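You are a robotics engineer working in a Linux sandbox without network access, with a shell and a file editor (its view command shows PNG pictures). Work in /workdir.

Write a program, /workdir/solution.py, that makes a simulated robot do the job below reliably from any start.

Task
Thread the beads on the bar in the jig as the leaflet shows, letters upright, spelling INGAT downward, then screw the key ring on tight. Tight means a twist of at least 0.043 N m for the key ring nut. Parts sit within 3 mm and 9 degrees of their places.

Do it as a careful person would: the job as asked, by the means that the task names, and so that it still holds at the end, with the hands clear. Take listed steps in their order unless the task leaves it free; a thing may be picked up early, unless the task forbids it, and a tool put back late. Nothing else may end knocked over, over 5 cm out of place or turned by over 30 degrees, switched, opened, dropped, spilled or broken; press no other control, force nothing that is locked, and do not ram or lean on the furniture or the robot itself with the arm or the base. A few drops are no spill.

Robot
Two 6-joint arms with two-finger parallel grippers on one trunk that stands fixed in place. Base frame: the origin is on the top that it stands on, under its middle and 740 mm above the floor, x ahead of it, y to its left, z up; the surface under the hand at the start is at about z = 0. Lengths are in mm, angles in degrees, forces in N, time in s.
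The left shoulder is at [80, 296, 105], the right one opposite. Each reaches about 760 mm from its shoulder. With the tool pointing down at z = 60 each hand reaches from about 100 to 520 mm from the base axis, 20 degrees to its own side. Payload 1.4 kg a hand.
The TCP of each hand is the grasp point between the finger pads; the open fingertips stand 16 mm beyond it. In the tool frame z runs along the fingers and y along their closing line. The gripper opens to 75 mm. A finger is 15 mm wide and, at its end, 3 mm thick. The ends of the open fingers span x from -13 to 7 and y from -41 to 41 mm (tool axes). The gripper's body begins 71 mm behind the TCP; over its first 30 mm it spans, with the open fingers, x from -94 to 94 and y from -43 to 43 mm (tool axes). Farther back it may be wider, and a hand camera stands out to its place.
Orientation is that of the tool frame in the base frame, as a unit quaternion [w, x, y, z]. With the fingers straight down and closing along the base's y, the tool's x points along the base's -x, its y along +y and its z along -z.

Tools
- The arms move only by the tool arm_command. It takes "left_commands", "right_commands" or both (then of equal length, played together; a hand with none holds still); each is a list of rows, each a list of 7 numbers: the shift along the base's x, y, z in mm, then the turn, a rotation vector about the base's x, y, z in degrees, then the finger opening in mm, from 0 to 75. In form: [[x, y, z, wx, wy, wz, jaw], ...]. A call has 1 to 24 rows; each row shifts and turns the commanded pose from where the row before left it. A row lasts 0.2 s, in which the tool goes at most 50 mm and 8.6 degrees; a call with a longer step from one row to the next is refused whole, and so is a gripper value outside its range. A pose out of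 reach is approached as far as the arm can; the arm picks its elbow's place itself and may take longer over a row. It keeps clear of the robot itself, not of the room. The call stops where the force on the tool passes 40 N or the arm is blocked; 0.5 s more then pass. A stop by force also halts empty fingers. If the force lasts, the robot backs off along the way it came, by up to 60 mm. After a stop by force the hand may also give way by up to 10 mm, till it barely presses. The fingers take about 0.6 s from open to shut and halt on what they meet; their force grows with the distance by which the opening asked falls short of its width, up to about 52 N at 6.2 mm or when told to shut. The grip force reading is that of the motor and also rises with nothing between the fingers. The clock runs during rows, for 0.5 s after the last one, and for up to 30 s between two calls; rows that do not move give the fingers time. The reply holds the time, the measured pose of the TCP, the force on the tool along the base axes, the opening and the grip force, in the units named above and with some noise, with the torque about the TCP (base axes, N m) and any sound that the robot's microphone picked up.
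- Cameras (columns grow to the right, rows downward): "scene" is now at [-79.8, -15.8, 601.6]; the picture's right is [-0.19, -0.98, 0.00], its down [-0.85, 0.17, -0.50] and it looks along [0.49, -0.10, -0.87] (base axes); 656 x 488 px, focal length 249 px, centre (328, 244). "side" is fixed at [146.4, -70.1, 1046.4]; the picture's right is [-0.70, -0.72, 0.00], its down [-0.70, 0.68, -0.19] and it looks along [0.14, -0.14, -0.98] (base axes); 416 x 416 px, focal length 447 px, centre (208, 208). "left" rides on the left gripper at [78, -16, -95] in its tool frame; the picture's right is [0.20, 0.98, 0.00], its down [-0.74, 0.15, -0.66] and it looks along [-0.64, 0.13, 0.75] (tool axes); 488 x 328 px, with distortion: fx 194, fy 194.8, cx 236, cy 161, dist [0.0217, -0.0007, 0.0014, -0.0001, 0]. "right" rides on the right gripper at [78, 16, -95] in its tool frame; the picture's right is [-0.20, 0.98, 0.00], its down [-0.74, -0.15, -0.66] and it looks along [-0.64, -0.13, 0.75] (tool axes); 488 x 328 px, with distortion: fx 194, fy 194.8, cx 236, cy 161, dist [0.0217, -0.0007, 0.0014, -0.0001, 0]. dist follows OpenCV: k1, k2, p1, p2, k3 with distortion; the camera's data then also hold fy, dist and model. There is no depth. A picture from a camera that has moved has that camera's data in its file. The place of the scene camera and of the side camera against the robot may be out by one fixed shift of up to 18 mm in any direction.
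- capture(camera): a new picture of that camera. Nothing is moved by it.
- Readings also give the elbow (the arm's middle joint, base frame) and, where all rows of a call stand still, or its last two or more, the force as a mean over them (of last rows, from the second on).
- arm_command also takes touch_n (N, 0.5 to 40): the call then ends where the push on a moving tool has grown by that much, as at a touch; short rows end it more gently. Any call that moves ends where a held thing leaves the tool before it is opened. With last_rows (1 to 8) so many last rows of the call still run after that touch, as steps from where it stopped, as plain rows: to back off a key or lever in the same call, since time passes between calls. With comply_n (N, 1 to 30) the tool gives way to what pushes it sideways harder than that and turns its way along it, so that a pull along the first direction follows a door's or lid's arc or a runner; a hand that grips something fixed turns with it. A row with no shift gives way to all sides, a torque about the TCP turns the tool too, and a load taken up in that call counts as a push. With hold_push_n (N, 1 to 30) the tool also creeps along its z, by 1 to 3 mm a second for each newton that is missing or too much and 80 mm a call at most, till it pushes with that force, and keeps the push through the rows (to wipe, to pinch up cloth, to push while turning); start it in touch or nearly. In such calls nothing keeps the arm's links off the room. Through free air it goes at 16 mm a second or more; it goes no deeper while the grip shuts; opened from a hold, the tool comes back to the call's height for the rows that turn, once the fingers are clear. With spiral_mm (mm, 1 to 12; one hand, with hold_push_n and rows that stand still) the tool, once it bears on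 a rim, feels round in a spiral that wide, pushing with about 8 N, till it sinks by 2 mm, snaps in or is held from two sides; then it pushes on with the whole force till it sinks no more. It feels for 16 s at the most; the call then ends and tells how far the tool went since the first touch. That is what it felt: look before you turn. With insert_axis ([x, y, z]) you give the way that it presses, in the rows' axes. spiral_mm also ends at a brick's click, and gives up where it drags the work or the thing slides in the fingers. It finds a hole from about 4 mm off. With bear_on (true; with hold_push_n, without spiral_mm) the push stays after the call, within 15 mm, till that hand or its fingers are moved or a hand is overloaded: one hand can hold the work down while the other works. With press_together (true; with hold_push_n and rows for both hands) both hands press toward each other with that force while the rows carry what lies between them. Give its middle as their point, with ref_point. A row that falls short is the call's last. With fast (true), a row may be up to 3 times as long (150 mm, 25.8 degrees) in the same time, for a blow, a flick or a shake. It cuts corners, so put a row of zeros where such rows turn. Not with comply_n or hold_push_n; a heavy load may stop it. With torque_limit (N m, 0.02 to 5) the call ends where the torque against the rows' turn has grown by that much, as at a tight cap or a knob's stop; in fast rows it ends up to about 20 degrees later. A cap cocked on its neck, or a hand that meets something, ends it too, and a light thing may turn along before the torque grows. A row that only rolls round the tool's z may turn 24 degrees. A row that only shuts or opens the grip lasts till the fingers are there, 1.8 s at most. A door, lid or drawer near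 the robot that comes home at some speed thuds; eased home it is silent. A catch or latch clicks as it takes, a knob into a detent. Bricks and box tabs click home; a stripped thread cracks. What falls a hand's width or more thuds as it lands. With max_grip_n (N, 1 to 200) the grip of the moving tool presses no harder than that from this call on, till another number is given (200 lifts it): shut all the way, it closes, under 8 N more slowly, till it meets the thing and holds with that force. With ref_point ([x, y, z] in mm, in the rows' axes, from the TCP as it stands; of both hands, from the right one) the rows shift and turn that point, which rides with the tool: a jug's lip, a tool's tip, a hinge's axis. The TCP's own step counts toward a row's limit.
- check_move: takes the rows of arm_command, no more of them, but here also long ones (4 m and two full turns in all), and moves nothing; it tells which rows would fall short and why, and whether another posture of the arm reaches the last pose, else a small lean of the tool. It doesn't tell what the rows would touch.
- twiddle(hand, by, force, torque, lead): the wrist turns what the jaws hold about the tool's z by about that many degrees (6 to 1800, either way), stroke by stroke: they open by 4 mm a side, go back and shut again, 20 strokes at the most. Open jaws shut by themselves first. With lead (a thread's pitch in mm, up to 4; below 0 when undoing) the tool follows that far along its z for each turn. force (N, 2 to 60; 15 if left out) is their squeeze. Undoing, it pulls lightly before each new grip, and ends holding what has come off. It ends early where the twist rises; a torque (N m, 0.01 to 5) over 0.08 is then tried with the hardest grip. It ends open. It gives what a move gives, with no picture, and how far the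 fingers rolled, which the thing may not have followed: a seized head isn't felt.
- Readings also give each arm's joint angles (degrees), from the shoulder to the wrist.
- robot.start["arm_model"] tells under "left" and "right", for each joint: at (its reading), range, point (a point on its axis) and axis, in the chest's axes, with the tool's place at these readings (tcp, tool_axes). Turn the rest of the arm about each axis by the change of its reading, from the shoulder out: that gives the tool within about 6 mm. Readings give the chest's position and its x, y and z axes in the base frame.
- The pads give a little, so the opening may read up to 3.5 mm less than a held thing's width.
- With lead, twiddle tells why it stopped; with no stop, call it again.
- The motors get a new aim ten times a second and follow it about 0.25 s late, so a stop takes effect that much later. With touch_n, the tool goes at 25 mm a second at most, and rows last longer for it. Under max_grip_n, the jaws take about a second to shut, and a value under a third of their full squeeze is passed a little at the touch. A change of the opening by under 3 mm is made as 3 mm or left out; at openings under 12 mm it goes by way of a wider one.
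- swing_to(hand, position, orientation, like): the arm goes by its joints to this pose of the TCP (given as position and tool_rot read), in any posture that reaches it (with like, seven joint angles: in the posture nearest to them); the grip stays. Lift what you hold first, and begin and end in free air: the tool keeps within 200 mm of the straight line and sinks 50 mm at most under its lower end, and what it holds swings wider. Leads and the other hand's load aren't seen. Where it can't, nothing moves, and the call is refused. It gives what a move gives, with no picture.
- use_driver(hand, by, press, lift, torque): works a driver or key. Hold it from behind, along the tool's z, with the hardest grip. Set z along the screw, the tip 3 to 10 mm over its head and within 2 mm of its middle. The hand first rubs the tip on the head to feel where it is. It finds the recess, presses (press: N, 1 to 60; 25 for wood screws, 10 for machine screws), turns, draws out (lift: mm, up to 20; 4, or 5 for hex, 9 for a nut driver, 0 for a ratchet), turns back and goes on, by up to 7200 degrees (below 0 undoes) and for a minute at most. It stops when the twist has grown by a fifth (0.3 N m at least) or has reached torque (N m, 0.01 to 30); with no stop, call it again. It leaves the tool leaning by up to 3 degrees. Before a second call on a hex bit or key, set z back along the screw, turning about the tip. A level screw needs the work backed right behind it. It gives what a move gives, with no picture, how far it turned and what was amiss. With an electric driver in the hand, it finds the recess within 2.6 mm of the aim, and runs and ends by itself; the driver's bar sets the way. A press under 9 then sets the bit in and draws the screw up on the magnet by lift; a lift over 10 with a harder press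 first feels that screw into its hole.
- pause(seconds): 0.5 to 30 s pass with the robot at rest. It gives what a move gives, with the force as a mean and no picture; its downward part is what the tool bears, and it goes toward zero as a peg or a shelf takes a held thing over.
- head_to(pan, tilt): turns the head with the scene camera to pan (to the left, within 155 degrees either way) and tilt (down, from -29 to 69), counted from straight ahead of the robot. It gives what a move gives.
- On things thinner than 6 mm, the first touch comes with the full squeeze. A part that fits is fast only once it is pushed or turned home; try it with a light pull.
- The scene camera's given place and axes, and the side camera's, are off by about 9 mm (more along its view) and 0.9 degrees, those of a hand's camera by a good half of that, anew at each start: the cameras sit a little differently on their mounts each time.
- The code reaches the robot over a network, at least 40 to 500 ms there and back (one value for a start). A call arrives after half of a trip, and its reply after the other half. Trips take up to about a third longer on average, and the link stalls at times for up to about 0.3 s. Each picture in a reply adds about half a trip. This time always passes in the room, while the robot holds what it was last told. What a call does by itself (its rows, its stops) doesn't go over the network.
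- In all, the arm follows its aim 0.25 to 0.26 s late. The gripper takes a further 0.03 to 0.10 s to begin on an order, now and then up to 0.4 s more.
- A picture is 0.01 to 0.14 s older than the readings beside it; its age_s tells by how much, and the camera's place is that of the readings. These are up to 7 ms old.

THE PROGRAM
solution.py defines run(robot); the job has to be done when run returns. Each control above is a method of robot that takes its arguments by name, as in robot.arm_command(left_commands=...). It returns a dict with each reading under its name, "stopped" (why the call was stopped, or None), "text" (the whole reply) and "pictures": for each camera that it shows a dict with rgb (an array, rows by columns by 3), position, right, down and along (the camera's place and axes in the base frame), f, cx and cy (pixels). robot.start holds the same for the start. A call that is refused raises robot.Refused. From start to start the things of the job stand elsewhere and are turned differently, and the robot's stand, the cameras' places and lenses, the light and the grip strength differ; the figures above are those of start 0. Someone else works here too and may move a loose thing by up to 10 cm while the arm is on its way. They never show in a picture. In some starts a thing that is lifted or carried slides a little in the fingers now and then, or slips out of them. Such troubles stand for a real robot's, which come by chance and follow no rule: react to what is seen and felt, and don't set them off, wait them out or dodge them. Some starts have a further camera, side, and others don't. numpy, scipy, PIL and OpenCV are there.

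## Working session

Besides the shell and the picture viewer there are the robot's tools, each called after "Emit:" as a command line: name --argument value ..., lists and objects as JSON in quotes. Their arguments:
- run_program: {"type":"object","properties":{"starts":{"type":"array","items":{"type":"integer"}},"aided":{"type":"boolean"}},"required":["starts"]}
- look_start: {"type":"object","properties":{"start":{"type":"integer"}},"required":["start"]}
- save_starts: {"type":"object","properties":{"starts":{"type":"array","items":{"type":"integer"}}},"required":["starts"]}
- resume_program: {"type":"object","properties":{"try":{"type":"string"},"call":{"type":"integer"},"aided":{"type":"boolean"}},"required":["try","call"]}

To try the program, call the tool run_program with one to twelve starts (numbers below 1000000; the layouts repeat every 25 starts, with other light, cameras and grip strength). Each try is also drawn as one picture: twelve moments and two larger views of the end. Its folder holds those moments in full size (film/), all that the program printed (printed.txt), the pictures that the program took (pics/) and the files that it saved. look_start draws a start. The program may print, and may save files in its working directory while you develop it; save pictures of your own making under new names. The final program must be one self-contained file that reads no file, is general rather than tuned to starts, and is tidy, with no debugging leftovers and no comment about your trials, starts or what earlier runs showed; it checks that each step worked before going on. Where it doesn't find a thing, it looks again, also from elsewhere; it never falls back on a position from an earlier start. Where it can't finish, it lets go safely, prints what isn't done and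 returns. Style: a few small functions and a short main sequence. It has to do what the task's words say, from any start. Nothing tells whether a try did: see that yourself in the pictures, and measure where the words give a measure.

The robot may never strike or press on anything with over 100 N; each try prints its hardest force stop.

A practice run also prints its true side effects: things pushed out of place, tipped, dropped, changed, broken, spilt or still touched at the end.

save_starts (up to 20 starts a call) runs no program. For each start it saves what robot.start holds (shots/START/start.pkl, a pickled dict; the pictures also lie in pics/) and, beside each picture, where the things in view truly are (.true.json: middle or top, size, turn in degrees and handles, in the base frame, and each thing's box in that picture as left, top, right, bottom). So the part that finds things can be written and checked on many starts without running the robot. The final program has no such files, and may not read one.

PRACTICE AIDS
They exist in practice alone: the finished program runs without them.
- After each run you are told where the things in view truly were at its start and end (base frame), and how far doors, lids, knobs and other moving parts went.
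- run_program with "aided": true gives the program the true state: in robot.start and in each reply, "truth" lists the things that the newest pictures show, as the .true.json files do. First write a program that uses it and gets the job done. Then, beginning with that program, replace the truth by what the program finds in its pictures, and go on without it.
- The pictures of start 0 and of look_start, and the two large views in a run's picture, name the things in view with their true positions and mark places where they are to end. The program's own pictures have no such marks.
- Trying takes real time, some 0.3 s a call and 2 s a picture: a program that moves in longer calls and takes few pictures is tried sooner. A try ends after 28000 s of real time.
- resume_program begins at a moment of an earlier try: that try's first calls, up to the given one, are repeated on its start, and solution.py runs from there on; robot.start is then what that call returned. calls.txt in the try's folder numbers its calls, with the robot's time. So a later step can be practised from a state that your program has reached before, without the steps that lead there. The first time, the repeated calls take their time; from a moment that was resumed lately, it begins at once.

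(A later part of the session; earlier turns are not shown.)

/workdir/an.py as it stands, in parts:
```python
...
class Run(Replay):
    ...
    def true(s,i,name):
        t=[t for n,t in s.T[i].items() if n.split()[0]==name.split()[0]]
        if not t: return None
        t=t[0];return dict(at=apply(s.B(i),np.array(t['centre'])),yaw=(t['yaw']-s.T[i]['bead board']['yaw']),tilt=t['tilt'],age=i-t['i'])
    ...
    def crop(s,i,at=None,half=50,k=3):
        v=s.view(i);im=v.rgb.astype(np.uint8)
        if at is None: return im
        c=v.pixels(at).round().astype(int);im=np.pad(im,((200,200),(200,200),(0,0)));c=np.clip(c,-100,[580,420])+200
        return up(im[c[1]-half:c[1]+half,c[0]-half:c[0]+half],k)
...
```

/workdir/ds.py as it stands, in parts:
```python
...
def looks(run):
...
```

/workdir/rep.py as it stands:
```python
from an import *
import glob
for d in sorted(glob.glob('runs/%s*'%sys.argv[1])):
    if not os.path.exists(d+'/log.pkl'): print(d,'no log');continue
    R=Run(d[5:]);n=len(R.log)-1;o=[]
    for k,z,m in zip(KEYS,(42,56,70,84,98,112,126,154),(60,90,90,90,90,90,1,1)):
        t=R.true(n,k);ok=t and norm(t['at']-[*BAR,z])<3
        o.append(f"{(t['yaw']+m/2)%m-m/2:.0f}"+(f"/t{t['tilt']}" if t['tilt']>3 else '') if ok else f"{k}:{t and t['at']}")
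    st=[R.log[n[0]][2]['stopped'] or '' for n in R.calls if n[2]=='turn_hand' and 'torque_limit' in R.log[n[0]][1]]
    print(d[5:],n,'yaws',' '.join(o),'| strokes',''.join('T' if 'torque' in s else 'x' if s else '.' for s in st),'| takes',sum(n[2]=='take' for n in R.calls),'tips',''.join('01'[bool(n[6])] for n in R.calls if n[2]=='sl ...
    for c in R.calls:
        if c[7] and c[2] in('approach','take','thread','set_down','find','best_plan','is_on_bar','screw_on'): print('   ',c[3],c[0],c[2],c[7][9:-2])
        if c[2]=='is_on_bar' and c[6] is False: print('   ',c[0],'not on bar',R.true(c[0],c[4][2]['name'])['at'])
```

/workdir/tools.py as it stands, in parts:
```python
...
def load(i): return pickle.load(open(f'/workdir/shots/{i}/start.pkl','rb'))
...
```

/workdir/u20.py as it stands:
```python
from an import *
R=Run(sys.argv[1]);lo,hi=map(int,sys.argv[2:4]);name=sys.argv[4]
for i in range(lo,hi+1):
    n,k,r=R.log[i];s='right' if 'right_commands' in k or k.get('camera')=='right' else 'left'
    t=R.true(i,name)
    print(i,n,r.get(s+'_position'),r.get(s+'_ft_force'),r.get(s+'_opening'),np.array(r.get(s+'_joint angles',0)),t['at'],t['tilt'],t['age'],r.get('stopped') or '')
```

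Emit:
run_program --starts '[509,504,508,513,516,503]' --aided true

```text
start 509: the program ran to its end; ended at 945 s after 409 calls; force stops 0; side effects: none; picture: runs/065_start509/film.png
truly, at the start (base frame, mm): red flower bead middle [418.0, -329.0, 15.0], turned -136.0 degrees; purple letter bead middle [259.0, -88.0, 15.0], turned -99.0 degrees; blue letter bead middle [383.0, -397.0, 7.0], turned -149.0 degrees; green letter bead middle [447.0, -109.0, 15.0], turned 63.0 degrees; yellow letter bead middle [215.0, -62.0, 15.0], turned -151.0 degrees; pink letter bead middle [338.0, -153.0, 15.0], turned 118.0 degrees; white round bead middle [232.0, -191.0, 15.0], turned -103.0 degrees; key ring nut middle [504.0, -457.0, 9.0], turned -110.0 degrees; charm bar middle [354.0, -205.0, 76.0], turned -45.0 degrees; teal letter bead middle [513.0, -272.0, 15.0], turned -55.0 degrees; bead board middle [368.0, -191.0, 15.0], turned -45.0 degrees; orange letter bead middle [336.0, -88.0, 15.0], turned -48.0 degrees; bead charm leaflet middle [591.0, -29.0, 133.0], turned -43.0 degrees
truly, at the end (base frame, mm): red flower bead middle [353.0, -205.0, 42.0], turned -167.0 degrees; purple letter bead middle [353.0, -206.0, 56.0], turned -136.0 degrees; blue letter bead middle [353.0, -205.0, 70.0], turned -135.0 degrees; green letter bead middle [353.0, -205.0, 84.0], turned 45.0 degrees; yellow letter bead middle [353.0, -205.0, 98.0], turned -137.0 degrees; pink letter bead middle [353.0, -205.0, 112.0], turned 133.0 degrees; white round bead middle [353.0, -205.0, 126.0], turned -96.0 degrees; key ring nut middle [354.0, -205.0, 154.0], turned 13.0 degrees; charm bar middle [354.0, -205.0, 76.0], turned -48.0 degrees; bead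 board middle [368.0, -191.0, 15.0], turned -45.0 degrees; orange letter bead middle [336.0, -88.0, 15.0], turned -48.0 degrees; teal letter bead middle [513.0, -272.0, 15.0], turned -55.0 degrees
The beads are on the bar and the key ring is tight.
calls 410 cpu 80 MB 275

start 504: the program ran to its end; ended at 1018 s after 418 calls; force stops 0; side effects: none; picture: runs/065_start504/film.png
truly, at the start (base frame, mm): red flower bead middle [267.0, 20.0, 15.0], turned 36.0 degrees; purple letter bead middle [430.0, 30.0, 15.0], turned 105.0 degrees; blue letter bead middle [100.0, 34.0, 7.0], turned 178.0 degrees; green letter bead middle [274.0, 188.0, 15.0], turned -100.0 degrees; yellow letter bead middle [206.0, 30.0, 15.0], turned 56.0 degrees; pink letter bead middle [491.0, 161.0, 15.0], turned -3.0 degrees; white round bead middle [307.0, -10.0, 15.0], turned 114.0 degrees; key ring nut middle [215.0, 125.0, 15.0], turned 164.0 degrees; orange letter bead middle [407.0, 88.0, 15.0], turned -138.0 degrees; charm bar middle [290.0, 71.0, 76.0], turned -135.0 degrees; bead board middle [304.0, 57.0, 15.0], turned -135.0 degrees; teal letter bead middle [223.0, -88.0, 15.0], turned -145.0 degrees; bead charm leaflet middle [538.0, -94.0, 133.0], turned -140.0 degrees
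truly, at the end (base frame, mm): red flower bead middle [289.0, 70.0, 42.0], turned -79.0 degrees; purple letter bead middle [289.0, 71.0, 56.0], turned 134.0 degrees; blue letter bead middle [290.0, 71.0, 70.0], turned -136.0 degrees; green letter bead middle [290.0, 70.0, 84.0], turned -135.0 degrees; yellow letter bead middle [290.0, 71.0, 98.0], turned 46.0 degrees; pink letter bead middle [290.0, 71.0, 112.0], turned 46.0 degrees; white round bead middle [290.0, 71.0, 126.0], turned 107.0 degrees; key ring nut middle [290.0, 71.0, 154.0], turned -44.0 degrees; charm bar middle [290.0, 71.0, 76.0], turned -138.0 degrees; teal letter bead middle [223.0, -88.0, 15.0], turned -145.0 degrees; bead board middle [304.0, 56.0, 15.0], turned -135.0 degrees; orange letter bead middle [407.0, 88.0, 15.0], turned -138.0 degrees
The beads are on the bar and the key ring is tight.
calls 419 cpu 89 MB 274

start 508: the program ran to its end; ended at 1136 s after 465 calls; force stops 0; side effects: none; picture: runs/065_start508/film.png
truly, at the start (base frame, mm): red flower bead middle [289.0, -175.0, 15.0], turned 107.0 degrees; purple letter bead middle [397.0, -76.0, 15.0], turned -136.0 degrees; blue letter bead middle [459.0, -482.0, 7.0], turned -149.0 degrees; green letter bead middle [134.0, -36.0, 15.0], turned -87.0 degrees; yellow letter bead middle [255.0, -154.0, 15.0], turned 28.0 degrees; pink letter bead middle [229.0, -81.0, 15.0], turned 174.0 degrees; white round bead middle [389.0, -13.0, 7.0], turned 68.0 degrees; key ring nut middle [507.0, -419.0, 15.0], turned -98.0 degrees; charm bar middle [354.0, -205.0, 76.0], turned -45.0 degrees; teal letter bead middle [513.0, -272.0, 15.0], turned -55.0 degrees; bead board middle [368.0, -191.0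, 15.0], turned -45.0 degrees; orange letter bead middle [336.0, -88.0, 15.0], turned -48.0 degrees; bead charm leaflet middle [523.0, 13.0, 133.0], turned -41.0 degrees
truly, at the end (base frame, mm): red flower bead middle [354.0, -205.0, 42.0], turned 81.0 degrees; purple letter bead middle [353.0, -206.0, 56.0], turned -133.0 degrees; blue letter bead middle [353.0, -205.0, 70.0], turned -45.0 degrees; green letter bead middle [354.0, -206.0, 84.0], turned -135.0 degrees; yellow letter bead middle [354.0, -205.0, 98.0], turned 46.0 degrees; pink letter bead middle [353.0, -206.0, 112.0], turned 138.0 degrees; white round bead middle [354.0, -205.0, 126.0], turned 79.0 degrees; key ring nut middle [354.0, -205.0, 154.0], turned -163.0 degrees; charm bar middle [354.0, -205.0, 76.0], turned -47.0 degrees; bead board middle [368.0, -191.0, 15.0], turned -45.0 degrees; orange letter bead middle [336.0, -88.0, 15.0], turned -48.0 degrees; teal letter bead middle [513.0, -272.0, 15.0], turned -55.0 degrees; bead charm leaflet middle [523.0, 13.0, 133.0], turned -41.0 degrees
The beads are on the bar and the key ring is tight.
calls 466 cpu 108 MB 282

start 513: the program ran to its end; ended at 1154 s after 429 calls; force stops 0; side effects: none; picture: runs/065_start513/film.png
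truly, at the start (base frame, mm): red flower bead middle [453.0, -339.0, 15.0], turned -26.0 degrees; purple letter bead middle [402.0, -129.0, 15.0], turned 108.0 degrees; blue letter bead middle [390.0, -287.0, 15.0], turned 45.0 degrees; green letter bead middle [320.0, -276.0, 15.0], turned 148.0 degrees; yellow letter bead middle [279.0, 42.0, 15.0], turned 34.0 degrees; pink letter bead middle [550.0, -216.0, 15.0], turned 178.0 degrees; white round bead middle [183.0, -120.0, 15.0], turned -137.0 degrees; key ring nut middle [562.0, -338.0, 15.0], turned 138.0 degrees; charm bar middle [354.0, -205.0, 76.0], turned -45.0 degrees; teal letter bead middle [513.0, -272.0, 15.0], turned -55.0 degrees; bead board middle [368.0, -191.0, 15.0], turned -45.0 degrees; orange letter bead middle [336.0, -88.0, 15.0], turned -48.0 degrees; bead charm leaflet middle [623.0, -74.0, 133.0], turned -38.0 degrees
truly, at the end (base frame, mm): red flower bead middle [354.0, -206.0, 42.0], turned -46.0 degrees; purple letter bead middle [354.0, -205.0, 56.0], turned 135.0 degrees; blue letter bead middle [354.0, -206.0, 70.0], turned 45.0 degrees; green letter bead middle [354.0, -205.0, 84.0], turned -137.0 degrees; yellow letter bead middle [354.0, -206.0, 98.0], turned -48.0 degrees; pink letter bead middle [354.0, -206.0, 112.0], turned -137.0 degrees; white round bead middle [354.0, -206.0, 126.0], turned -117.0 degrees; key ring nut middle [354.0, -205.0, 154.0], turned -163.0 degrees; charm bar middle [354.0, -205.0, 76.0], turned -48.0 degrees; bead board middle [368.0, -191.0, 15.0], turned -45.0 degrees; orange letter bead middle [336.0, -88.0, 15.0], turned -48.0 degrees; teal letter bead middle [513.0, -272.0, 15.0], turned -55.0 degrees
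The beads are on the bar and the key ring is tight.
calls 430 cpu 103 MB 272

start 516: the program ran to its end; ended at 1173 s after 504 calls; force stops 0; side effects: none; picture: runs/065_start516/film.png
truly, at the start (base frame, mm): red flower bead middle [141.0, -33.0, 15.0], turned 126.0 degrees; purple letter bead middle [436.0, 220.0, 15.0], turned -7.0 degrees; blue letter bead middle [373.0, 13.0, 15.0], turned -62.0 degrees; green letter bead middle [349.0, 134.0, 15.0], turned -33.0 degrees; yellow letter bead middle [396.0, 225.0, 15.0], turned 24.0 degrees; pink letter bead middle [251.0, 81.0, 15.0], turned 151.0 degrees; white round bead middle [495.0, 43.0, 7.0], turned 109.0 degrees; key ring nut middle [60.0, -100.0, 15.0], turned 15.0 degrees; orange letter bead middle [407.0, 88.0, 15.0], turned -138.0 degrees; teal letter bead middle [223.0, -88.0, 15.0], turned -145.0 degrees; charm bar middle [290.0, 71.0, 76.0], turned -135.0 degrees; bead board middle [304.0, 57.0, 15.0], turned -135.0 degrees; bead charm leaflet middle [551.0, -89.0, 133.0], turned -129.0 degrees
truly, at the end (base frame, mm): red flower bead middle [291.0, 70.0, 42.0], turned 162.0 degrees; purple letter bead middle [291.0, 70.0, 56.0], turned -47.0 degrees; blue letter bead middle [292.0, 70.0, 70.0], turned -136.0 degrees; green letter bead middle [291.0, 70.0, 84.0], turned -48.0 degrees; yellow letter bead middle [291.0, 69.0, 98.0], turned 45.0 degrees; pink letter bead middle [291.0, 70.0, 112.0], turned 45.0 degrees; white round bead middle [291.0, 70.0, 126.0], turned 117.0 degrees; key ring nut middle [291.0, 70.0, 154.0], turned -36.0 degrees; teal letter bead middle [224.0, -89.0, 15.0], turned -145.0 degrees; bead board middle [305.0, 55.0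, 15.0], turned -135.0 degrees; orange letter bead middle [408.0, 87.0, 15.0], turned -138.0 degrees
Trying again: the fingers do not get around the pink bead.
Trying again: the key ring does not lie still.
The beads are on the bar and the key ring is tight.
calls 505 cpu 136 MB 285

start 503: the program ran to its end; ended at 1147 s after 442 calls; force stops 0; side effects: none; picture: runs/065_start503/film.png
truly, at the start (base frame, mm): red flower bead middle [331.0, -55.0, 15.0], turned 2.0 degrees; purple letter bead middle [209.0, 90.0, 15.0], turned -29.0 degrees; blue letter bead middle [375.0, 43.0, 15.0], turned -55.0 degrees; green letter bead middle [353.0, 227.0, 15.0], turned -124.0 degrees; yellow letter bead middle [182.0, -181.0, 15.0], turned 32.0 degrees; pink letter bead middle [491.0, 196.0, 15.0], turned -150.0 degrees; white round bead middle [409.0, 312.0, 15.0], turned 97.0 degrees; key ring nut middle [68.0, -73.0, 15.0], turned -148.0 degrees; orange letter bead middle [407.0, 88.0, 15.0], turned -138.0 degrees; charm bar middle [290.0, 71.0, 76.0], turned -135.0 degrees; teal letter bead middle [223.0, -88.0, 15.0], turned -145.0 degrees; bead board middle [304.0, 57.0, 15.0], turned -135.0 degrees; bead charm leaflet middle [516.0, -124.0, 133.0], turned -131.0 degrees
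truly, at the end (base frame, mm): red flower bead middle [289.0, 71.0, 42.0], turned -16.0 degrees; purple letter bead middle [290.0, 71.0, 56.0], turned 42.0 degrees; blue letter bead middle [290.0, 71.0, 70.0], turned -47.0 degrees; green letter bead middle [289.0, 71.0, 84.0], turned -48.0 degrees; yellow letter bead middle [289.0, 70.0, 98.0], turned 43.0 degrees; pink letter bead middle [289.0, 71.0, 112.0], turned -139.0 degrees; white round bead middle [289.0, 71.0, 126.0], turned 107.0 degrees; key ring nut middle [290.0, 71.0, 154.0], turned 137.0 degrees; teal letter bead middle [223.0, -88.0, 15.0], turned -145.0 degrees; charm bar middle [290.0, 71.0, 76.0], turned -138.0 degrees; bead board middle [304.0, 57.0, 15.0], turned -135.0 degrees; orange letter bead middle [407.0, 88.0, 15.0], turned -138.0 degrees
The beads are on the bar and the key ring is tight.
calls 443 cpu 108 MB 279
```

```bash
cd /workdir && export OMP_NUM_THREADS=1 && cp lib.py solution.py && python3 rep.py 065 | cut -c1-220 | tail -60; python3 x3.py | grep 065; python3 stack.py 065_start509:368,-191,-45 065_start504:304,57,-135 065_start508:368,-191,-45 065_start513:368,-191,-45 065_start516:304,57,-135 065_start503:304,57,-135
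```

```text
065_start503 442 yaws -1 -3 -2 -3 -2 -4 0 0 | strokes ............TT | takes 10 tips 11111111
065_start504 418 yaws -4 -1 -1 0 1 1 0 0 | strokes ............TT | takes 10 tips 11111111
065_start508 465 yaws 6 2 0 0 1 3 0/t180 0 | strokes ............TT | takes 10 tips 11111111
065_start509 409 yaws -2 -1 0 0 -2 -2 0 0 | strokes ............TT | takes 9 tips 111111011
065_start513 429 yaws -1 0 0 -2 -3 -2 0 0 | strokes ............TT | takes 10 tips 11111111
065_start516 504 yaws -3 -2 -1 -3 0 0 0/t180 0 | strokes ............TT | takes 12 tips 11111111
    177 189 take the fingers do not get around the pink bead
065_start504 left 406 [-48.3  12.6  81.9  73.3  -0.8   0.5] [ 0.   0.2 -0.5 -0.5  0.5 -1.6] [ 0.9 -4.6  1.2 -1.1  0.1  1.5]
065_start508 right 451 [18.8  9.5 86.4 74.2  1.1  1.7] [ 0.1  0.2 -0.3  0.1  0.1 -2.4] [ 1.2 -0.9  0.1 -0.5 -0.1  2.5]
065_start513 right 182 [10.2 40.8 60.5 59.8 11.  42.5] [-0.2  1.5 -1.8  0.9 -0.1  0. ] [ 2.6 -0.6 -4.1 -0.   0.7 -0.1]
065_start513 right 188 [10.4 44.9 60.8 54.4  3.2  8.5] [-0.1 -0.6  1.7 -1.   0.1 -0. ] [-2.5 -1.4 -3.1 -0.1  0.1 -0.1]
```

View /workdir/tmp/m.png

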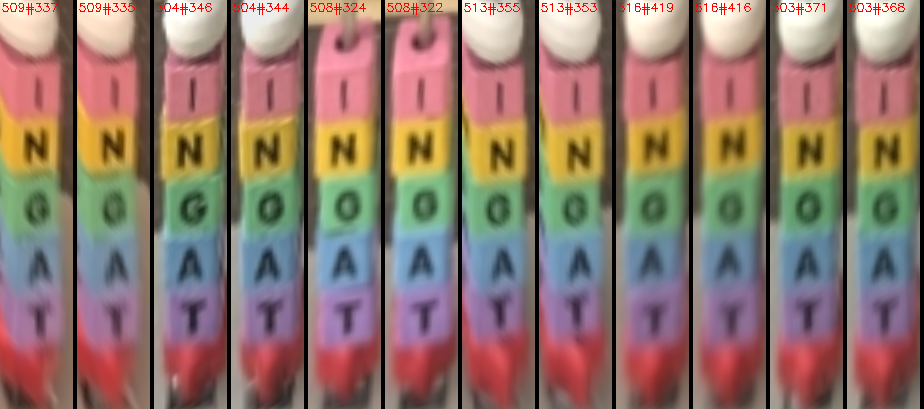

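```bash
cd /workdir && export OMP_NUM_THREADS=1 && cat an.py | head -30; python3 an.py 065_start516 160 200 "best_plan approach take free_hand examine" | cut -c1-260; cat > x11.py <<'E'
import pickle,sys
import numpy as np
log,notes=pickle.load(open(f'runs/{sys.argv[1]}/log.pkl','rb'))
last=None
for i,(n,k,r) in enumerate(log):
    for t in r.get('truth') or []:
        if t['name']==sys.argv[2] and (t['centre'],t['yaw'])!=last: print(i,n,t['centre'],t['yaw']);last=(t['centre'],t['yaw'])
E
python3 x11.py 065_start516 "bead board"; python3 x11.py 065_start516 "pink letter bead" | head -20
```

```text
exec(open('/workdir/lib.py').read())
from tools import *
import os,time,sys
np.set_printoptions(precision=1,suppress=True,linewidth=200)
KEYS=['red','purple','blue','green','yellow','pink','white','key','orange','teal']
class Run(Replay):
    def __init__(s,run):
        super().__init__(run);s.name=run;s.T=[];T={}
        for i,(n,k,r) in enumerate(s.log):
            if r.get('truth'): T=dict(T,**{t['name']:dict(t,i=i) for t in r['truth']})
            s.T.append(T)
        s.calls=[n for n in s.notes if n[1]=='call'];s.looks={n[0]:n for n in s.notes if n[1]=='look'}
    def B(s,i):
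        b=s.T[i]['bead board'];return inv(pose(spin(Z,b['yaw']),[*b['centre'][:2],0]))
    def true(s,i,name):
        t=[t for n,t in s.T[i].items() if n.split()[0]==name.split()[0]]
        if not t: return None
        t=t[0];return dict(at=apply(s.B(i),np.array(t['centre'])),yaw=(t['yaw']-s.T[i]['bead board']['yaw']),tilt=t['tilt'],age=i-t['i'])
    def view(s,i):
        _,_,side,cam,tool,opening,fixed=s.looks[i][:7]
        v=View(s.pic(i));v.pose=inv(tool)@cam
        v.hide(RAIL)
        for sg in (1,-1): v.hide((FINGER+Y*opening/2)*[1,sg,1])
        v.pose,v.fixed,v.tool,v.opening,v.side=cam,fixed,tool,opening,side
        return v
    def err(s,i,name,P):
        t=s.true(i,name)
        if P is None or t is None: return 'none'
        c=apply(P,Z*12.3*(name=='key ring'));tilt=np.degrees(np.arccos(np.clip(P[2,2],-1,1)))
        m={'red':60,'key':180}.get(name.split()[0],90)
0 start [304.0, 57.0, 15.0] -135.0
179 arm_command [304.0, 56.0, 15.0] -135.0
182 arm_command [305.0, 56.0, 15.0] -135.0
190 arm_command [305.0, 55.0, 15.0] -135.0
0 start [251.0, 81.0, 15.0] 151.0
182 arm_command [252.0, 80.0, 15.0] 151.0
205 arm_command [255.0, 79.0, 15.0] 137.0
207 arm_command [255.0, 80.0, 55.0] 137.0
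208 arm_command [183.0, 6.0, 53.0] 60.0
209 arm_command [183.0, 5.0, 54.0] 60.0
211 arm_command [184.0, 4.0, 23.0] 60.0
213 arm_command [184.0, 4.0, 16.0] 60.0
214 arm_command [184.0, 4.0, 15.0] 60.0
226 arm_command [184.0, 5.0, 15.0] 60.0
228 arm_command [184.0, 5.0, 54.0] 60.0
229 arm_command [292.0, 68.0, 165.0] 48.0
232 arm_command [292.0, 68.0, 155.0] 48.0
234 arm_command [292.0, 68.0, 152.0] 48.0
235 arm_command [289.0, 70.0, 150.0] 49.0
236 arm_command [291.0, 68.0, 153.0] 49.0
237 arm_command [291.0, 69.0, 153.0] 49.0
238 arm_command [290.0, 71.0, 151.0] 48.0
239 arm_command [291.0, 69.0, 154.0] 48.0
240 arm_command [291.0, 68.0, 153.0] 49.0
```

```bash
cd /workdir && export OMP_NUM_THREADS=1 && sed -n 30,80p an.py; python3 an.py 065_start516 160 250 best_plan approach take free_hand examine slip_over_tip | cut -c1-260; python3 u20.py 065_start516 170 192 pink | cut -c1-250
```

```text
        m={'red':60,'key':180}.get(name.split()[0],90)
        yaw=(np.degrees(np.arctan2(P[1,0],P[0,0]))-t['yaw']+m/2)%m-m/2
        return f"e{c-t['at']} tilt {tilt:.0f}/{t['tilt']} dyaw {yaw:.0f}"+(f" age{t['age']}" if t['age'] else '')
    def show(s,lo=0,hi=1e9,only=None):
        for n in s.calls:
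            i,_,f,i0,before,after,r,exc,cpu=n
            if not lo<=i<=hi or only and f not in only: continue
            part=[x for x in after if isinstance(x,dict) and 'name' in x];arm=[x for x in after if isinstance(x,dict) and 'side' in x]
            fx='' if i not in s.looks else ('F' if s.looks[i][6] else 'u')
            o=f'{i0}-{i}{fx} {f} '
            if f=='recognise': o+=f"{part[0]['name']} {r[0]:.1f} {r[1][:3,3]} "+s.err(i,part[0]['name'],r[1])
            elif f=='best_plan': o+=f"ease {r[0]:.1f} threads {r[4]} jaw {r[2]}" if r else ''
            elif f in('carry','slip_over_tip','take') and arm[0]['load']:
                a=arm[0];t=s.true(i,a['load']);o+=f"{r} jaw {a['opening']} held {a['held'][:3,3]} "+s.err(i,a['load'],a['tool']@a['held'])+f" true {t['at']-[*BAR,0]}"
            elif part and f in('examine','locate','find','approach','inspect','is_on_bar'): o+=f"{part[0]['name']} {r} {part[0]['pose'][:3,3] if part[0]['pose'] is not None else ''} "+s.err(i,part[0]['name'],part[0]['pose'])
            elif f=='stroke': o+=f"{r} jaw {arm[0]['opening']}"
            print(o,exc or '')
    def crop(s,i,at=None,half=50,k=3):
        v=s.view(i);im=v.rgb.astype(np.uint8)
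        if at is None: return im
        c=v.pixels(at).round().astype(int);im=np.pad(im,((200,200),(200,200),(0,0)));c=np.clip(c,-100,[580,420])+200
        return up(im[c[1]-half:c[1]+half,c[0]-half:c[0]+half],k)
SPEC=dict(zip(KEYS,CHARM+SPARES))
PARTS={k:Part(*s) for k,s in SPEC.items()}
def bench_of(R):
    if 'bench' not in R.__dict__: R.bench=Bench(R)
    return R.bench
def full_view(R,i):
    b=bench_of(R);b.threaded=sum(1 for n in R.calls if n[2]==('thread' if R.name<'026' else 'bring_on_bar' if R.name<'037' else 'mount') and not n[7] and n[0]<i)
    v=R.view(i);a=[x for x in b.arms if x.side==v.side][0];a.balance=0
    if not v.fixed:
        js=[j for j in R.looks if j<i and R.looks[j][6] and R.looks[j][2]==v.side]
        if js: a.balance=full_view(R,js[-1]).balance
    a.look=lambda:v;v=b.look(a);v.balance=a.balance;return v
def zoom(v,img,at,half=32,k=4):
    c=np.clip(v.pixels(at).round().astype(int),-100,[580,420])+200
    if img.ndim==2: img=np.dstack([np.clip(127+127*img,0,255)]*3)
    im=np.pad(img.astype(np.uint8),((200,200),(200,200),(0,0)))
    return up(im[c[1]-half:c[1]+half,c[0]-half:c[0]+half],k)
if __name__=='__main__':
    a=sys.argv;Run(a[1]).show(int(a[2]) if a[2:] else 0,int(a[3]) if a[3:] else 1e9,a[4].split(',') if a[4:] else None)
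173-173F best_plan ease 7.0 threads False jaw 25.991113085980547 
196-196F best_plan ease 2.5 threads False jaw 25.695274523652547 
219-219F best_plan ease 7.9 threads True jaw 27.0 
170 arm_command [226.0, 72.2, 81.4] [-0.2, 0.9, -0.4] 26.8 [ 61.7  -9.9   0.  125.2  40.5  99.7 -13.3] [ 20.5 -54.4  15. ] 0 0 
171 capture None None None 0 [ 20.5 -54.4  15. ] 0 0 
172 arm_command [236.0, 91.5, 79.5] [-0.7, 1.3, 0.1] 26.8 [ 45.8 -26.    0.  141.5  25.5  90.6  28.1] [ 20.5 -54.4  15. ] 0 0 
173 capture None None None 0 [ 20.5 -54.4  15. ] 0 0 
174 arm_command [240.5, 77.1, 79.7] [0.4, 0.6, -0.4] 26.8 [ 53.5 -28.9   0.  147.5  13.   96.    6.5] [ 20.5 -54.4  15. ] 0 0 
175 capture None None None 0 [ 20.5 -54.4  15. ] 0 0 
176 arm_command [241.7, 75.4, 50.1] [-0.2, 0.1, 0.5] 26.8 [ 52.8 -25.5   0.  153.1   3.7  94.1   4.3] [ 20.5 -54.4  15. ] 0 0 
177 capture None None None 0 [ 20.5 -54.4  15. ] 0 0 
178 arm_command [241.4, 75.1, 49.0] [-7.5, 6.8, 10.3] 26.8 [ 52.7 -25.6   0.  153.7   2.8  94.1   4.4] [ 20.5 -54.4  15. ] 0 0 
179 arm_command [241.2, 74.7, 48.8] [-7.3, 7.5, 10.5] 26.8 [ 52.8 -25.4   0.  153.6   2.7  94.    4.4] [ 19.8 -55.2  15. ] 0 0 
180 arm_command [241.1, 74.3, 48.7] [-7.4, 6.5, 9.4] 26.8 [ 53.  -25.4   0.  153.5   2.8  94.1   4.4] [ 19.8 -55.2  15. ] 0 0 
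181 arm_command [241.3, 74.3, 48.7] [-6.0, 6.6, 10.2] 26.4 [ 53.1 -25.3   0.  153.5   2.8  94.4   4.5] [ 19.8 -55.2  15. ] 0 0 
182 arm_command [242.6, 73.9, 49.1] [-6.0, 6.2, 9.3] 26.8 [ 53.  -24.9   0.  153.2   2.9  94.4   4. ] [ 20.5 -54.4  15. ] 0 0 
183 arm_command [242.4, 74.1, 49.1] [-6.4, 7.3, 9.3] 26.8 [ 53.1 -26.2   0.  155.1   0.4  94.7   4.6] [ 20.5 -54.4  15. ] 0 0 
184 arm_command [242.2, 73.7, 49.2] [-6.8, 6.1, 9.5] 26.8 [ 53.1 -25.9   0.  154.6   0.9  94.8   5. ] [ 20.5 -54.4  15. ] 0 0 
185 arm_command [242.5, 73.8, 49.1] [-7.9, 6.8, 9.9] 26.8 [ 53.  -25.7   0.  154.4   1.2  94.7   5. ] [ 20.5 -54.4  15. ] 0 0 
186 arm_command [242.1, 73.4, 49.0] [-6.1, 8.1, 8.7] 26.8 [ 53.2 -25.5   0.  154.1   1.5  94.7   5.1] [ 20.5 -54.4  15. ] 0 0 
187 arm_command [242.1, 73.4, 49.0] [-5.9, 5.1, 8.2] 26.4 [ 53.2 -25.4   0.  154.    1.7  94.7   4.8] [ 20.5 -54.4  15. ] 0 0 
188 arm_command [242.3, 73.6, 48.9] [-6.7, 5.9, 10.1] 26.4 [ 53.2 -25.4   0.  153.9   1.8  94.7   4.4] [ 20.5 -54.4  15. ] 0 0 
189 arm_command [242.7, 73.9, 49.2] [-4.0, 5.3, 7.7] 26.8 [ 53.1 -25.3   0.  153.8   2.   94.6   4.4] [ 20.5 -54.4  15. ] 0 0 
190 arm_command [242.1, 73.1, 50.1] [-0.8, -0.2, 1.0] 29.6 [ 53.1 -25.4   0.  153.7   2.   94.4   4.3] [ 19.8 -55.2  15. ] 0 0 
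191 arm_command [241.9, 72.8, 75.4] [-0.4, 0.7, -0.3] 29.6 [ 53.1 -28.4   0.  149.2   9.3  94.3   4.3] [ 19.8 -55.2  15. ] 0 0 
192 arm_command [226.0, 88.5, 86.3] [-0.6, 0.4, -1.5] 29.6 [ 57.8 -19.6   0.  132.6  38.3  89.6 -41.9] [ 19.8 -55.2  15. ] 0 0 
```

```bash
cd /workdir && export OMP_NUM_THREADS=1 && python3 an.py 065_start516 370 440 best_plan,approach,take,free_hand,examine,inspect,locate,set_down | cut -c1-220; cat src/50_parts.py src/55_sight.py
```

```text
# ---------------------------------------------------------------- parts

HOLD = np.array([1.0, 0, 13])
RING_HEIGHT, RING_RADIUS = 21.5, 10.7
RING = circle(RING_RADIUS, 0) @ spin(X, 90) + RING_HEIGHT * Z
# The ways in which each shape can lie: the tilt of its hole and its roll about that.
LIES = {"cube": [(0, 0), (90, 0), (90, 45)], "flower": [(0, 0), (90, 30)],
        "round": [(0, 0), (80, 0)], "nut": [(0, 0)] + [(90, roll) for roll in (-60, -28, -14, 0, 14, 28, 60, 90)]}
CUBE_TURNS = pose(turn(np.array([0 * X, X, -X, Y, -Y, 2 * X]) * 90))


def facing(heading, pitch, at=(0, 0, 0)):
    """Poses of the tool that hold a thing at a place; with more pitch the camera is lower."""
    return pose(spin(Z, heading) @ spin(Y, np.negative(pitch)) @ DOWN, at) @ pose(at=-HOLD)


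def outside(shape, points):
    """How far points lie outside of a shape."""
    x, y, z = points.T
    radius = np.hypot(x, y)
    side = {"cube": box_gap(points[:, :2], 0, 5.5) - 1.5, "round": np.hypot(radius, z) - 8.5,
            "flower": radius - 7.8 + 0.7 * np.cos(6 * np.arctan2(y, x)), "nut": radius - 6.8}[shape]
    edge = {"cube": 0.8, "round": 0.1, "flower": 2.5, "nut": 0.3}[shape]
    end = np.maximum(z + 1.5 * (shape == "nut"), -z)
    return box_gap(np.c_[np.maximum(side + 7, 0), end], 0, 7 - edge) - edge


def skin(shape):
    """Points on a shape's surface, one to the square millimetre, and their normals."""
    points = lattice(*[span(-9, 9, 1)] * 3)
    points = points[abs(outside(shape, points) + 0.01) < 0.5]
    normals = np.array([outside(shape, points + d) - outside(shape, points - d) for d in np.eye(3) / 10]).T
    normals /= norm(normals, axis=1, keepdims=True) + 1e-9
    return points - normals * outside(shape, points)[:, None], normals


def glyph(letter):
    """A face's letter, or its hole if it has none: 16 mm wide, ten pixels to the millimetre."""
    image = np.zeros((200, 200), np.float32)
    if letter:
        image += cv2.putText(np.uint8(image), letter, (60, 130), cv2.FONT_HERSHEY_SIMPLEX, 3.1, 255, 14) / 255
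    else:
        cv2.circle(image, (100, 100), 24, 1, -1)
    left, top, width, height = cv2.boundingRect(np.uint8(image > 0.5))
    return cv2.getRectSubPix(cv2.GaussianBlur(image, (0, 0), 4), (161, 161), (left + width / 2, top + height / 2))


def ink(faces, points, normals):
    """How dark a bead's surface is from its hole and letters, and how that stands out on each face."""
    dark, pattern = np.zeros((2, len(points)))
    for frame, image in faces:
        _, across, up = (points @ frame[:3, :3]).T
        some = (normals @ frame[:3, 0] > 0.8) & (np.maximum(abs(across), abs(up)) < 5.5)
        dark[some] = image[np.intp(80.5 - 10 * up[some]), np.intp(80.5 + 10 * across[some])]
        pattern[some] = dark[some] - dark[some].mean()
    return dark, pattern


class Part:
    """A bead or the nut. Its frame lies in the middle of its body, with z up along its hole."""

    def __init__(self, colour, shape, letter=""):
        self.colour, self.shape = colour, shape
        self.name = "key ring" if shape == "nut" else colour + " bead"
        self.points, self.normals = skin(shape)
        self.hull = np.vstack([self.points[::3], RING]) if shape == "nut" else self.points[::3]
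        tilts, rolls = np.transpose(LIES[shape])
        self.lies = spin(X, tilts) @ spin(Z, rolls)
        self.faces = [(frame, glyph("")) for frame in pose(spin(Y, [90, -90]))]
        self.faces += [(frame, glyph(letter)) for frame in pose(spin(Z, [0, 90, 180, 270])) if letter]
        self.dark, self.pattern = ink(self.faces, self.points, self.normals)
        self.width = 17.0 if shape in ("flower", "round") else 14.0
        self.reversible = shape != "nut" and letter in "HINOSXZ"
        self.period = {"cube": 90, "flower": 60, "round": 15, "nut": 180}[shape]
        ends = spin(X, [0, 180][:1 + self.reversible])
        self.alike = pose(spin(Z, np.arange(0, 360, self.period))[:, None] @ ends).reshape(-1, 4, 4)
        self.pose, self.sightings, self.perch = None, [], 0

    def balls(self):
        balls = np.array([[0, 0, 0, 10.0], [0, 0, RING_HEIGHT, 12]])[:1 + (self.shape == "nut")]
        return apply(self.pose, balls[:, :3]), balls[:, 3]

    def flips(self, poses):
        """The quarter turns from each pose to an upright one."""
        up = abs(poses[..., 2, 2]) if self.reversible else poses[..., 2, 2]
        return 1 * (up < (0.9 if self.shape == "round" else 0.7)) + (up < -0.7)

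    def resting(self, poses):
        """The poses that the part falls into when let go, and by how many degrees it tips."""
        ups = poses[..., 2, :3]
        faces = np.sign(ups) * np.eye(3)[abs(ups).argmax(-1)]
        if self.shape != "cube":
            roll = (abs(ups[..., 1:2]) / 2 if self.shape == "nut" else 1) * X + Y
            faces = np.where(abs(ups[..., 2:]) > 0.75, ups * Z, np.clip(ups, -roll, roll) + 1e-9)
        faces = (poses[..., :3, :3] @ faces[..., None])[..., 0]
        faces /= norm(faces, axis=-1, keepdims=True)
        angles = np.degrees(np.arccos(np.clip(faces[..., 2], -1, 1)))
        axes = np.cross(faces, Z)
        tips = turn(axes * (angles / (norm(axes, axis=-1) + 1e-9))[..., None])
        return self.grounded(pose(tips @ poses[..., :3, :3], poses[..., :3, 3])), angles

    def grounded(self, poses, perch=0):
        """The poses, moved up or down till the part rests so high over the board or the table."""
        points = apply(poses, self.hull)
        return shifted(poses, np.multiply.outer((ground(points) - points[..., 2]).max(-1) + perch, Z))

    def put(self, found):
        """Takes a pose: among those that look alike, the nearest to the last."""
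        poses, last = found @ self.alike, np.eye(4) if self.pose is None else self.pose
        self.pose = poses[((poses * last)[:, :3, :3].sum((1, 2)) + 9 * (poses[:, 2, 2] > -0.7)).argmax()]

    def grasps(self, pitches):
        """Poses of the tool in the part's frame."""
        step = {"cube": 90, "flower": 30}.get(self.shape, 15)
        grasps = facing(*lattice(np.arange(0, 360, step), pitches).T)
        if self.shape != "nut":
            return grasps
        grasps = shifted(grasps, -1.5 * Z * abs(grasps[:, :1, 1]))
        x, y, z = np.moveaxis(apply(inv(grasps), RING), -1, 0)
        return grasps[~((abs(y) > 5) & (z < 18) & (x < 8.5) & (x > 0.65 * z - 18)).any(1)]


# ---------------------------------------------------------------- parts in pictures

# Logarithms of red and of blue over green, less those of the board, as real and imaginary part.
TINTS = {"red": 0.84 + 0.15j, "purple": 0.09 + 0.45j, "blue": -0.39 + 0.31j, "green": -0.5 - 0.19j,
         "yellow": 0.06 - 0.82j, "pink": 0.37 + 0.19j, "orange": 0.34 - 0.5j, "teal": -0.83 + 0.06j}


def disc(radius):
    return cv2.getStructuringElement(cv2.MORPH_ELLIPSE, (2 * int(radius) + 1,) * 2)


def peaks(image, where, size):
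    """How far the pixels of one region rise over all that is larger than a disc of that size there."""
    image = cv2.GaussianBlur(image, (0, 0), 0.5)
    lowest = cv2.erode(np.where(where, cv2.medianBlur(image, 5), 9), disc(size))
    return np.where(where, image - cv2.dilate(np.where(where, lowest, -9), disc(size)), np.nan)


def likeness(view, part, far):
    """For each pixel, from -1 to 1, how much it looks like a part at this distance."""
    if part.colour in TINTS:
        ratio = view.tint / TINTS[part.colour]
        nearest = view.colours == list(TINTS).index(part.colour)
        like = np.clip(5 * (ratio.real - abs(ratio.imag) / 2 - 0.42), -1, nearest)
        return np.where(view.hidden, np.maximum(like, 0), like).astype(np.float32)
    size = 13 * view.lens[0, 0] / far
    light = peaks(view.grey, view.board, size) / 0.14 - 2.3
    bluish = peaks(view.tint.imag - view.tint.real, view.table, size) / 0.04 - 2.5
    plain = 10 * (0.25 - abs(view.tint + 0.05))
    return np.nan_to_num(np.clip(np.minimum(np.fmax(light, bluish), plain), -1, 1)).astype(np.float32)


def wires(view, size):
    """For each pixel, from 0 to 1, how much it stands out as part of a line thinner than that size."""
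    plain = cv2.medianBlur(np.uint8(view.rgb), 2 * int(size) + 3) + 8.0
    thin = norm(np.log((view.rgb + 8) / plain), axis=2) * np.where(view.table, 8, 4) * ~view.clutter
    return np.where(view.hidden, np.nan, cv2.GaussianBlur(np.clip(thin - 0.3, 0, 1), (0, 0), 0.6))


def sighting(view, part, place):
    """A view, with the images that poses of a part near a place are matched to.

    They hold the likeness, the dark marks or the wires, and the edges' strength with their direction doubled.
    """
    far = norm(view.pose[:3, 3] - place)
    size = min(3 * view.lens[0, 0] / far, 9)
    marks = wires(view, size) if part.shape == "nut" else cv2.morphologyEx(view.grey, cv2.MORPH_BLACKHAT, disc(size))
    level = np.nan_to_num(view.sample(view.grey, place + lattice(*[[-4, 0, 4]] * 3))).mean()
    down, right = np.gradient(view.rgb / np.exp(level), axis=(0, 1))
    edges = ((right + 1j * down) ** 2).mean(2) + 1e-9
    edges *= np.log1p(5 * np.sqrt(abs(edges))) / abs(edges) * ~view.clutter
    return view, np.float32(np.dstack([likeness(view, part, far), marks, edges.real, edges.imag]))


def along_edges(loops, sighted):
    """How strongly closed lines in space run along edges in a picture, on average."""
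    view, images = sighted
    sides = np.roll(loops, -1, -2) - loops
    edges = view.sample(images, loops + np.multiply.outer([1, 3, 5], sides) / 6)[..., 2:].mean(0) @ [1, 1j]
    ways = (view.pixels(loops + sides) - view.pixels(loops)) @ [1, 1j] + 1e-9
    return -np.nansum((edges * abs(ways) ** 3 / ways ** 2).real, -1) / abs(ways).sum(-1)


def along_ring(poses, sighted, unseen):
    """How much more wire shows along the key ring than around it; what is out of sight counts as told."""
    view, images = sighted
    radial = (RING - RING_HEIGHT * Z) / RING_RADIUS
    aside = np.cross(np.cross(Y, radial), apply(inv(poses), view.pose[:3, 3])[:, None])
    aside *= np.sign((aside * radial).sum(-1, keepdims=True)) / norm(aside, axis=-1, keepdims=True)
    on, around = (view.sample(images, apply(poses, RING + by * aside))[..., 1] for by in (0, 3.5))
    return (np.nan_to_num(on, nan=unseen) - np.nan_to_num(around)).mean(1)


def evidence(part, poses, sighted):
    """How well a picture bears out each pose: by colour, by outline, and by hole and letters or by ring."""
    view, images = sighted
    points = apply(poses, part.points)
    like, marks = np.moveaxis(view.sample(images, points)[..., :2], -1, 0)
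    eyes = apply(inv(poses), view.pose[:3, 3])
    eyes /= norm(eyes, axis=1, keepdims=True)
    slant, ups = eyes @ part.normals.T, poses[:, 2, :3]
    areas = np.maximum(slant, 0) / part.width ** 2
    if part.shape == "nut":
        mirrored = 2 * slant * (ups @ part.normals.T) - (eyes * ups).sum(1, keepdims=True)
        areas *= np.clip(1 + 1.5 * mirrored, 0.2, 1)
        detail = 2 * along_ring(poses, sighted, 0.35)
    else:
        detail = 20 * np.nansum(areas * (part.pattern * np.minimum(marks, 0.8) - 0.03 * part.dark), 1)
    farthest = (view.pixels(points) @ circle(1, 0, 28)[:, :2].T).argmax(1)
    rim = 1.5 * along_edges(np.take_along_axis(points, farthest[..., None], 1), sighted)
    return np.array([np.nansum(areas * like * (1 - part.dark), 1), rim, detail])


def legibility(part, found, view):
    """How well a part's hole and letters show in a pose, on the faces that the camera sees squarely."""
    grid, total = lattice([7], *[span(-5, 5, 0.5)] * 2) * [1, 1, -1], 0
    for frame, image in part.faces:
        eye = apply(inv(found @ frame), view.pose[:3, 3])
        squarely = eye[0] / norm(eye) - 0.4
        patch = view.sample(view.grey, apply(found @ frame, grid)).reshape(21, 21).T
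        if squarely > 0 and not np.isnan(patch).any():
            match = cv2.matchTemplate(-patch, image[40:121:5, 40:121:5], cv2.TM_CCOEFF_NORMED)
            total += 6 * squarely * (match.max() - 0.6)
    return total


def support(part, found, sighted):
    """How well a part shows in a pose: about 2 if clearly, about 0 if not at all."""
    colour, rim, detail = evidence(part, found[None], sighted)[:, 0]
    if part.shape == "nut":
        return 0.7 * (colour + rim) + 6 * (along_ring(found[None], sighted, 0)[0] - 0.28)
    return min(colour + rim + detail, 5 * colour)


def fit(part, place, perch, sightings, dice):
    """The pose near a place, so high over the ground, that fits some pictures best."""
    def worth(tries):
        return np.array([sum(evidence(part, some, sighted).sum(0) for sighted in sightings) for some in tries])

    places, poses = place + lattice(*[span(-4, 4, 2)] * 2, [0]), []
    for lie in part.lies:
        tries = part.grounded(pose(spin(Z, np.arange(0, 360, 10))[:, None] @ lie, places), perch)
        poses.append(tries.reshape(-1, 4, 4)[worth(tries).argmax()])
    poses = np.array(poses)
    scores = worth([poses])[0]
    for step in np.geomspace(1.2, 0.15, 7):
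        steps = dice.normal(0, step, (30, len(poses), 6)) * (dice.random((30, len(poses), 6)) < 0.7)
        tries = part.grounded(moved(poses, steps * [1, 1, 0, 0, 0, 6]), perch)
        gains = np.vstack([scores, worth(tries.reshape(6, -1, 4, 4)).reshape(30, -1)])
        poses, scores = np.vstack([[poses], tries])[gains.argmax(0), range(len(poses))], gains.max(0)
    if part.shape == "cube":
        poses = (poses[:, None] @ CUBE_TURNS).reshape(-1, 4, 4)
    scores = worth([poses])[0] + 0.03 * poses[:, 2, 2] * (1 if part.pose is None else part.pose[2, 2])
    if part.shape != "nut":
        scores += [sum(legibility(part, one, view) for view, _ in sightings) for one in poses]
    return poses[scores.argmax()]


def blobs(view, part):
    """The likeliest places on the ground for a part in a view, each with a score."""
    xs, ys = span(-450, 450, 3), span(-300, 240, 3)
    places = lattice(xs, ys, [7])
    places[:, 2] += ground(places)
    like = likeness(view, part, max(100, 0.9 * view.pose[2, 3]))
    like[view.clutter | view.jig & (like <= 0)] = -1
    seen = np.nan_to_num(view.sample(like, places), nan=-1).reshape(len(xs), len(ys))
    way = view.pose[:3, 3] - places
    score = cv2.GaussianBlur(seen, (0, 0), 1.4).ravel() + 0.5 * way[:, 2] / norm(way, axis=1) - norm(way, axis=1) / 800
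    found = []
    while len(found) < 3 and score.max() > 0:
        found.append((score.max(), places[score.argmax()], view))
        score[norm(places - found[-1][1], axis=1) < 25] = -1
    return found
```

```bash
cd /workdir && export OMP_NUM_THREADS=1 && python3 an.py 065_start516 0 600 mount,best_plan,approach,inspect | cut -c1-200 | tail -32
```

```text
140-168F mount  
168-173F inspect pink bead 2.8241552314430134 [ 19.8 -54.8  15. ] e[-0.7 -0.3  0. ] tilt 0/0 dyaw 3 
173-173F best_plan ease 7.0 threads False jaw 25.991113085980547 
173-177u approach pink bead True [ 19.7 -54.8  15. ] e[-0.8 -0.4  0. ] tilt 0/0 dyaw 1 
191-196F inspect pink bead 2.7876987041972177 [ 20.  -54.8  15. ] e[0.2 0.3 0. ] tilt 0/0 dyaw 1 
196-196F best_plan ease 2.5 threads False jaw 25.695274523652547 
196-201u approach pink bead True [ 20.  -54.8  15. ] e[0.3 0.3 0. ] tilt 0/0 dyaw 2 
215-219F inspect pink bead 2.858373159725637 [121.8 -49.5  15. ] e[ 0.2 -0.  -0. ] tilt 0/0 dyaw -0 
219-219F best_plan ease 7.9 threads True jaw 27.0 
219-223F approach pink bead True [121.7 -49.5  15. ] e[ 0.1 -0.   0. ] tilt 0/0 dyaw 0 
168-253F mount  
253-258F inspect white bead 1.7634499183827577 [-125.5  143.     7. ] e[ 0.3  0.2 -0. ] tilt 0/180 dyaw 17 
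258-258F best_plan ease 7.6 threads True jaw 30.0 
258-262F approach white bead True [-125.5  143.     7. ] e[ 0.4  0.2 -0. ] tilt 0/180 dyaw 17 
253-286F mount  
286-294F inspect key ring 2.744255918870123 [275.8 -71.6  14.8] e[ 0.4 -0.1 -0.2] tilt 90/90 dyaw 0 
294-294F best_plan ease 8.0 threads False jaw 48.236782787707725 
294-298 approach key ring False [269.1 -73.1  14.8] e[-8.5 -0.5 -0.2] tilt 90/90 dyaw 12 
298-298 best_plan ease 7.1 threads False jaw 48.41420095124317 
298-302 approach key ring False [272.7 -69.4  14.8] e[-0.9  0.9 -0.2] tilt 90/90 dyaw -9 
302-302 best_plan ease 7.7 threads False jaw 48.681899121831485 
302-305 approach key ring False [275.7 -72.2  14.8] e[ 0.5 -0.7 -0.2] tilt 90/90 dyaw 0 
307-312F inspect key ring 3.165752521757364 [275.9 -71.1  14.8] e[ 0.6  0.4 -0.2] tilt 90/90 dyaw 0 
312-312F best_plan ease 7.0 threads False jaw 48.21126629784203 
312-316u approach key ring True [276.  -71.2  14.8] e[ 0.6  0.3 -0.2] tilt 90/90 dyaw 1 
330-334F inspect key ring 3.5412162672768686 [-172.   -56.1   14.8] e[ 0.1  0.5 -0.2] tilt 90/90 dyaw -0 
334-334F best_plan ease 7.7 threads False jaw 27.0 
334-338F approach key ring True [-172.3  -56.3   14.8] e[-0.2  0.3 -0.2] tilt 90/90 dyaw -0 
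352-358F inspect key ring 2.4815979717909817 [-140.1  -35.2   15. ] e[-0.   0.1  0.3] tilt 0/0 dyaw -1 
358-358F best_plan ease 5.3 threads True jaw 27.0 
358-362F approach key ring True [-140.8  -34.9   15. ] e[-0.8  0.4  0.3] tilt 0/0 dyaw 0 
286-502 mount  
```

```bash
cd /workdir && export OMP_NUM_THREADS=1 && python3 an.py 065_start516 290 316 examine,recognise | cut -c1-200; cat > x12.py <<'E'
from an import *
R=Run(sys.argv[1]);ims=[]
for i in R.looks:
    if int(sys.argv[2])<=i<=int(sys.argv[3]):
        t=R.true(i,sys.argv[4]);im=R.crop(i,t['at'],45,3).copy();cv2.putText(im,str(i)+('F' if R.looks[i][6] else 'u'),(4,16),0,.5,(255,0,0));ims.append(im)
while len(ims)%5: ims.append(0*ims[0])
cv2.imwrite('tmp/m.png',np.vstack([np.hstack(ims[k:k+5]) for k in range(0,len(ims),5)])[...,::-1])
E
python3 x12.py 065_start516 288 316 key
```

```text
292-292F recognise key ring 2.3 [277.6 -72.7  14.8] e[ 1.  -0.6 -0.2] tilt 90/90 dyaw 7 
292-292F examine key ring 2.317119947158611 [277.6 -72.7  14.8] e[ 1.  -0.6 -0.2] tilt 90/90 dyaw 7 
294-294F recognise key ring 1.4 [275.9 -71.3  14.8] e[ 0.9 -0.  -0.2] tilt 90/90 dyaw -2 
294-294F examine key ring 1.3693565425833598 [275.8 -71.6  14.8] e[ 0.4 -0.1 -0.2] tilt 90/90 dyaw 0 
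297-297F recognise key ring 1.6 [269.1 -73.1  14.8] e[-8.5 -0.5 -0.2] tilt 90/90 dyaw 12 
297-297F examine key ring 1.6197773713492154 [269.1 -73.1  14.8] e[-8.5 -0.5 -0.2] tilt 90/90 dyaw 12 
301-301F recognise key ring 2.3 [272.7 -69.4  14.8] e[-0.9  0.9 -0.2] tilt 90/90 dyaw -9 
301-301F examine key ring 2.267691188874126 [272.7 -69.4  14.8] e[-0.9  0.9 -0.2] tilt 90/90 dyaw -9 
304-304F recognise key ring 2.9 [276.4 -73.   14.8] e[ 0.2 -1.1 -0.2] tilt 90/90 dyaw 5 
304-304F examine key ring 2.8789378269419936 [275.7 -72.2  14.8] e[ 0.5 -0.7 -0.2] tilt 90/90 dyaw 0 
309-309F recognise key ring 1.6 [276.1 -72.2  14.8] e[ 0.6 -0.6 -0.2] tilt 90/90 dyaw 1 
309-309F examine key ring 1.6478060034211417 [276.1 -72.2  14.8] e[ 0.6 -0.6 -0.2] tilt 90/90 dyaw 1 
312-312F recognise key ring 3.2 [275.9 -70.9  14.8] e[ 0.7  0.5 -0.2] tilt 90/90 dyaw -0 
312-312F examine key ring 3.165752521757364 [275.9 -71.1  14.8] e[ 0.6  0.4 -0.2] tilt 90/90 dyaw 0 
314-314F recognise key ring 2.5 [276.2 -71.5  14.8] e[ 0.6  0.2 -0.2] tilt 90/90 dyaw 1 
314-314F examine key ring 2.542095695370003 [275.8 -71.3  14.8] e[ 0.4  0.3 -0.2] tilt 90/90 dyaw 1 
316-316u recognise key ring 2.6 [276.6 -71.2  14.8] e[ 1.2  0.4 -0.2] tilt 90/90 dyaw 1 
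316-316u examine key ring 2.6220433577755347 [276.  -71.2  14.8] e[ 0.6  0.3 -0.2] tilt 90/90 dyaw 1 
```

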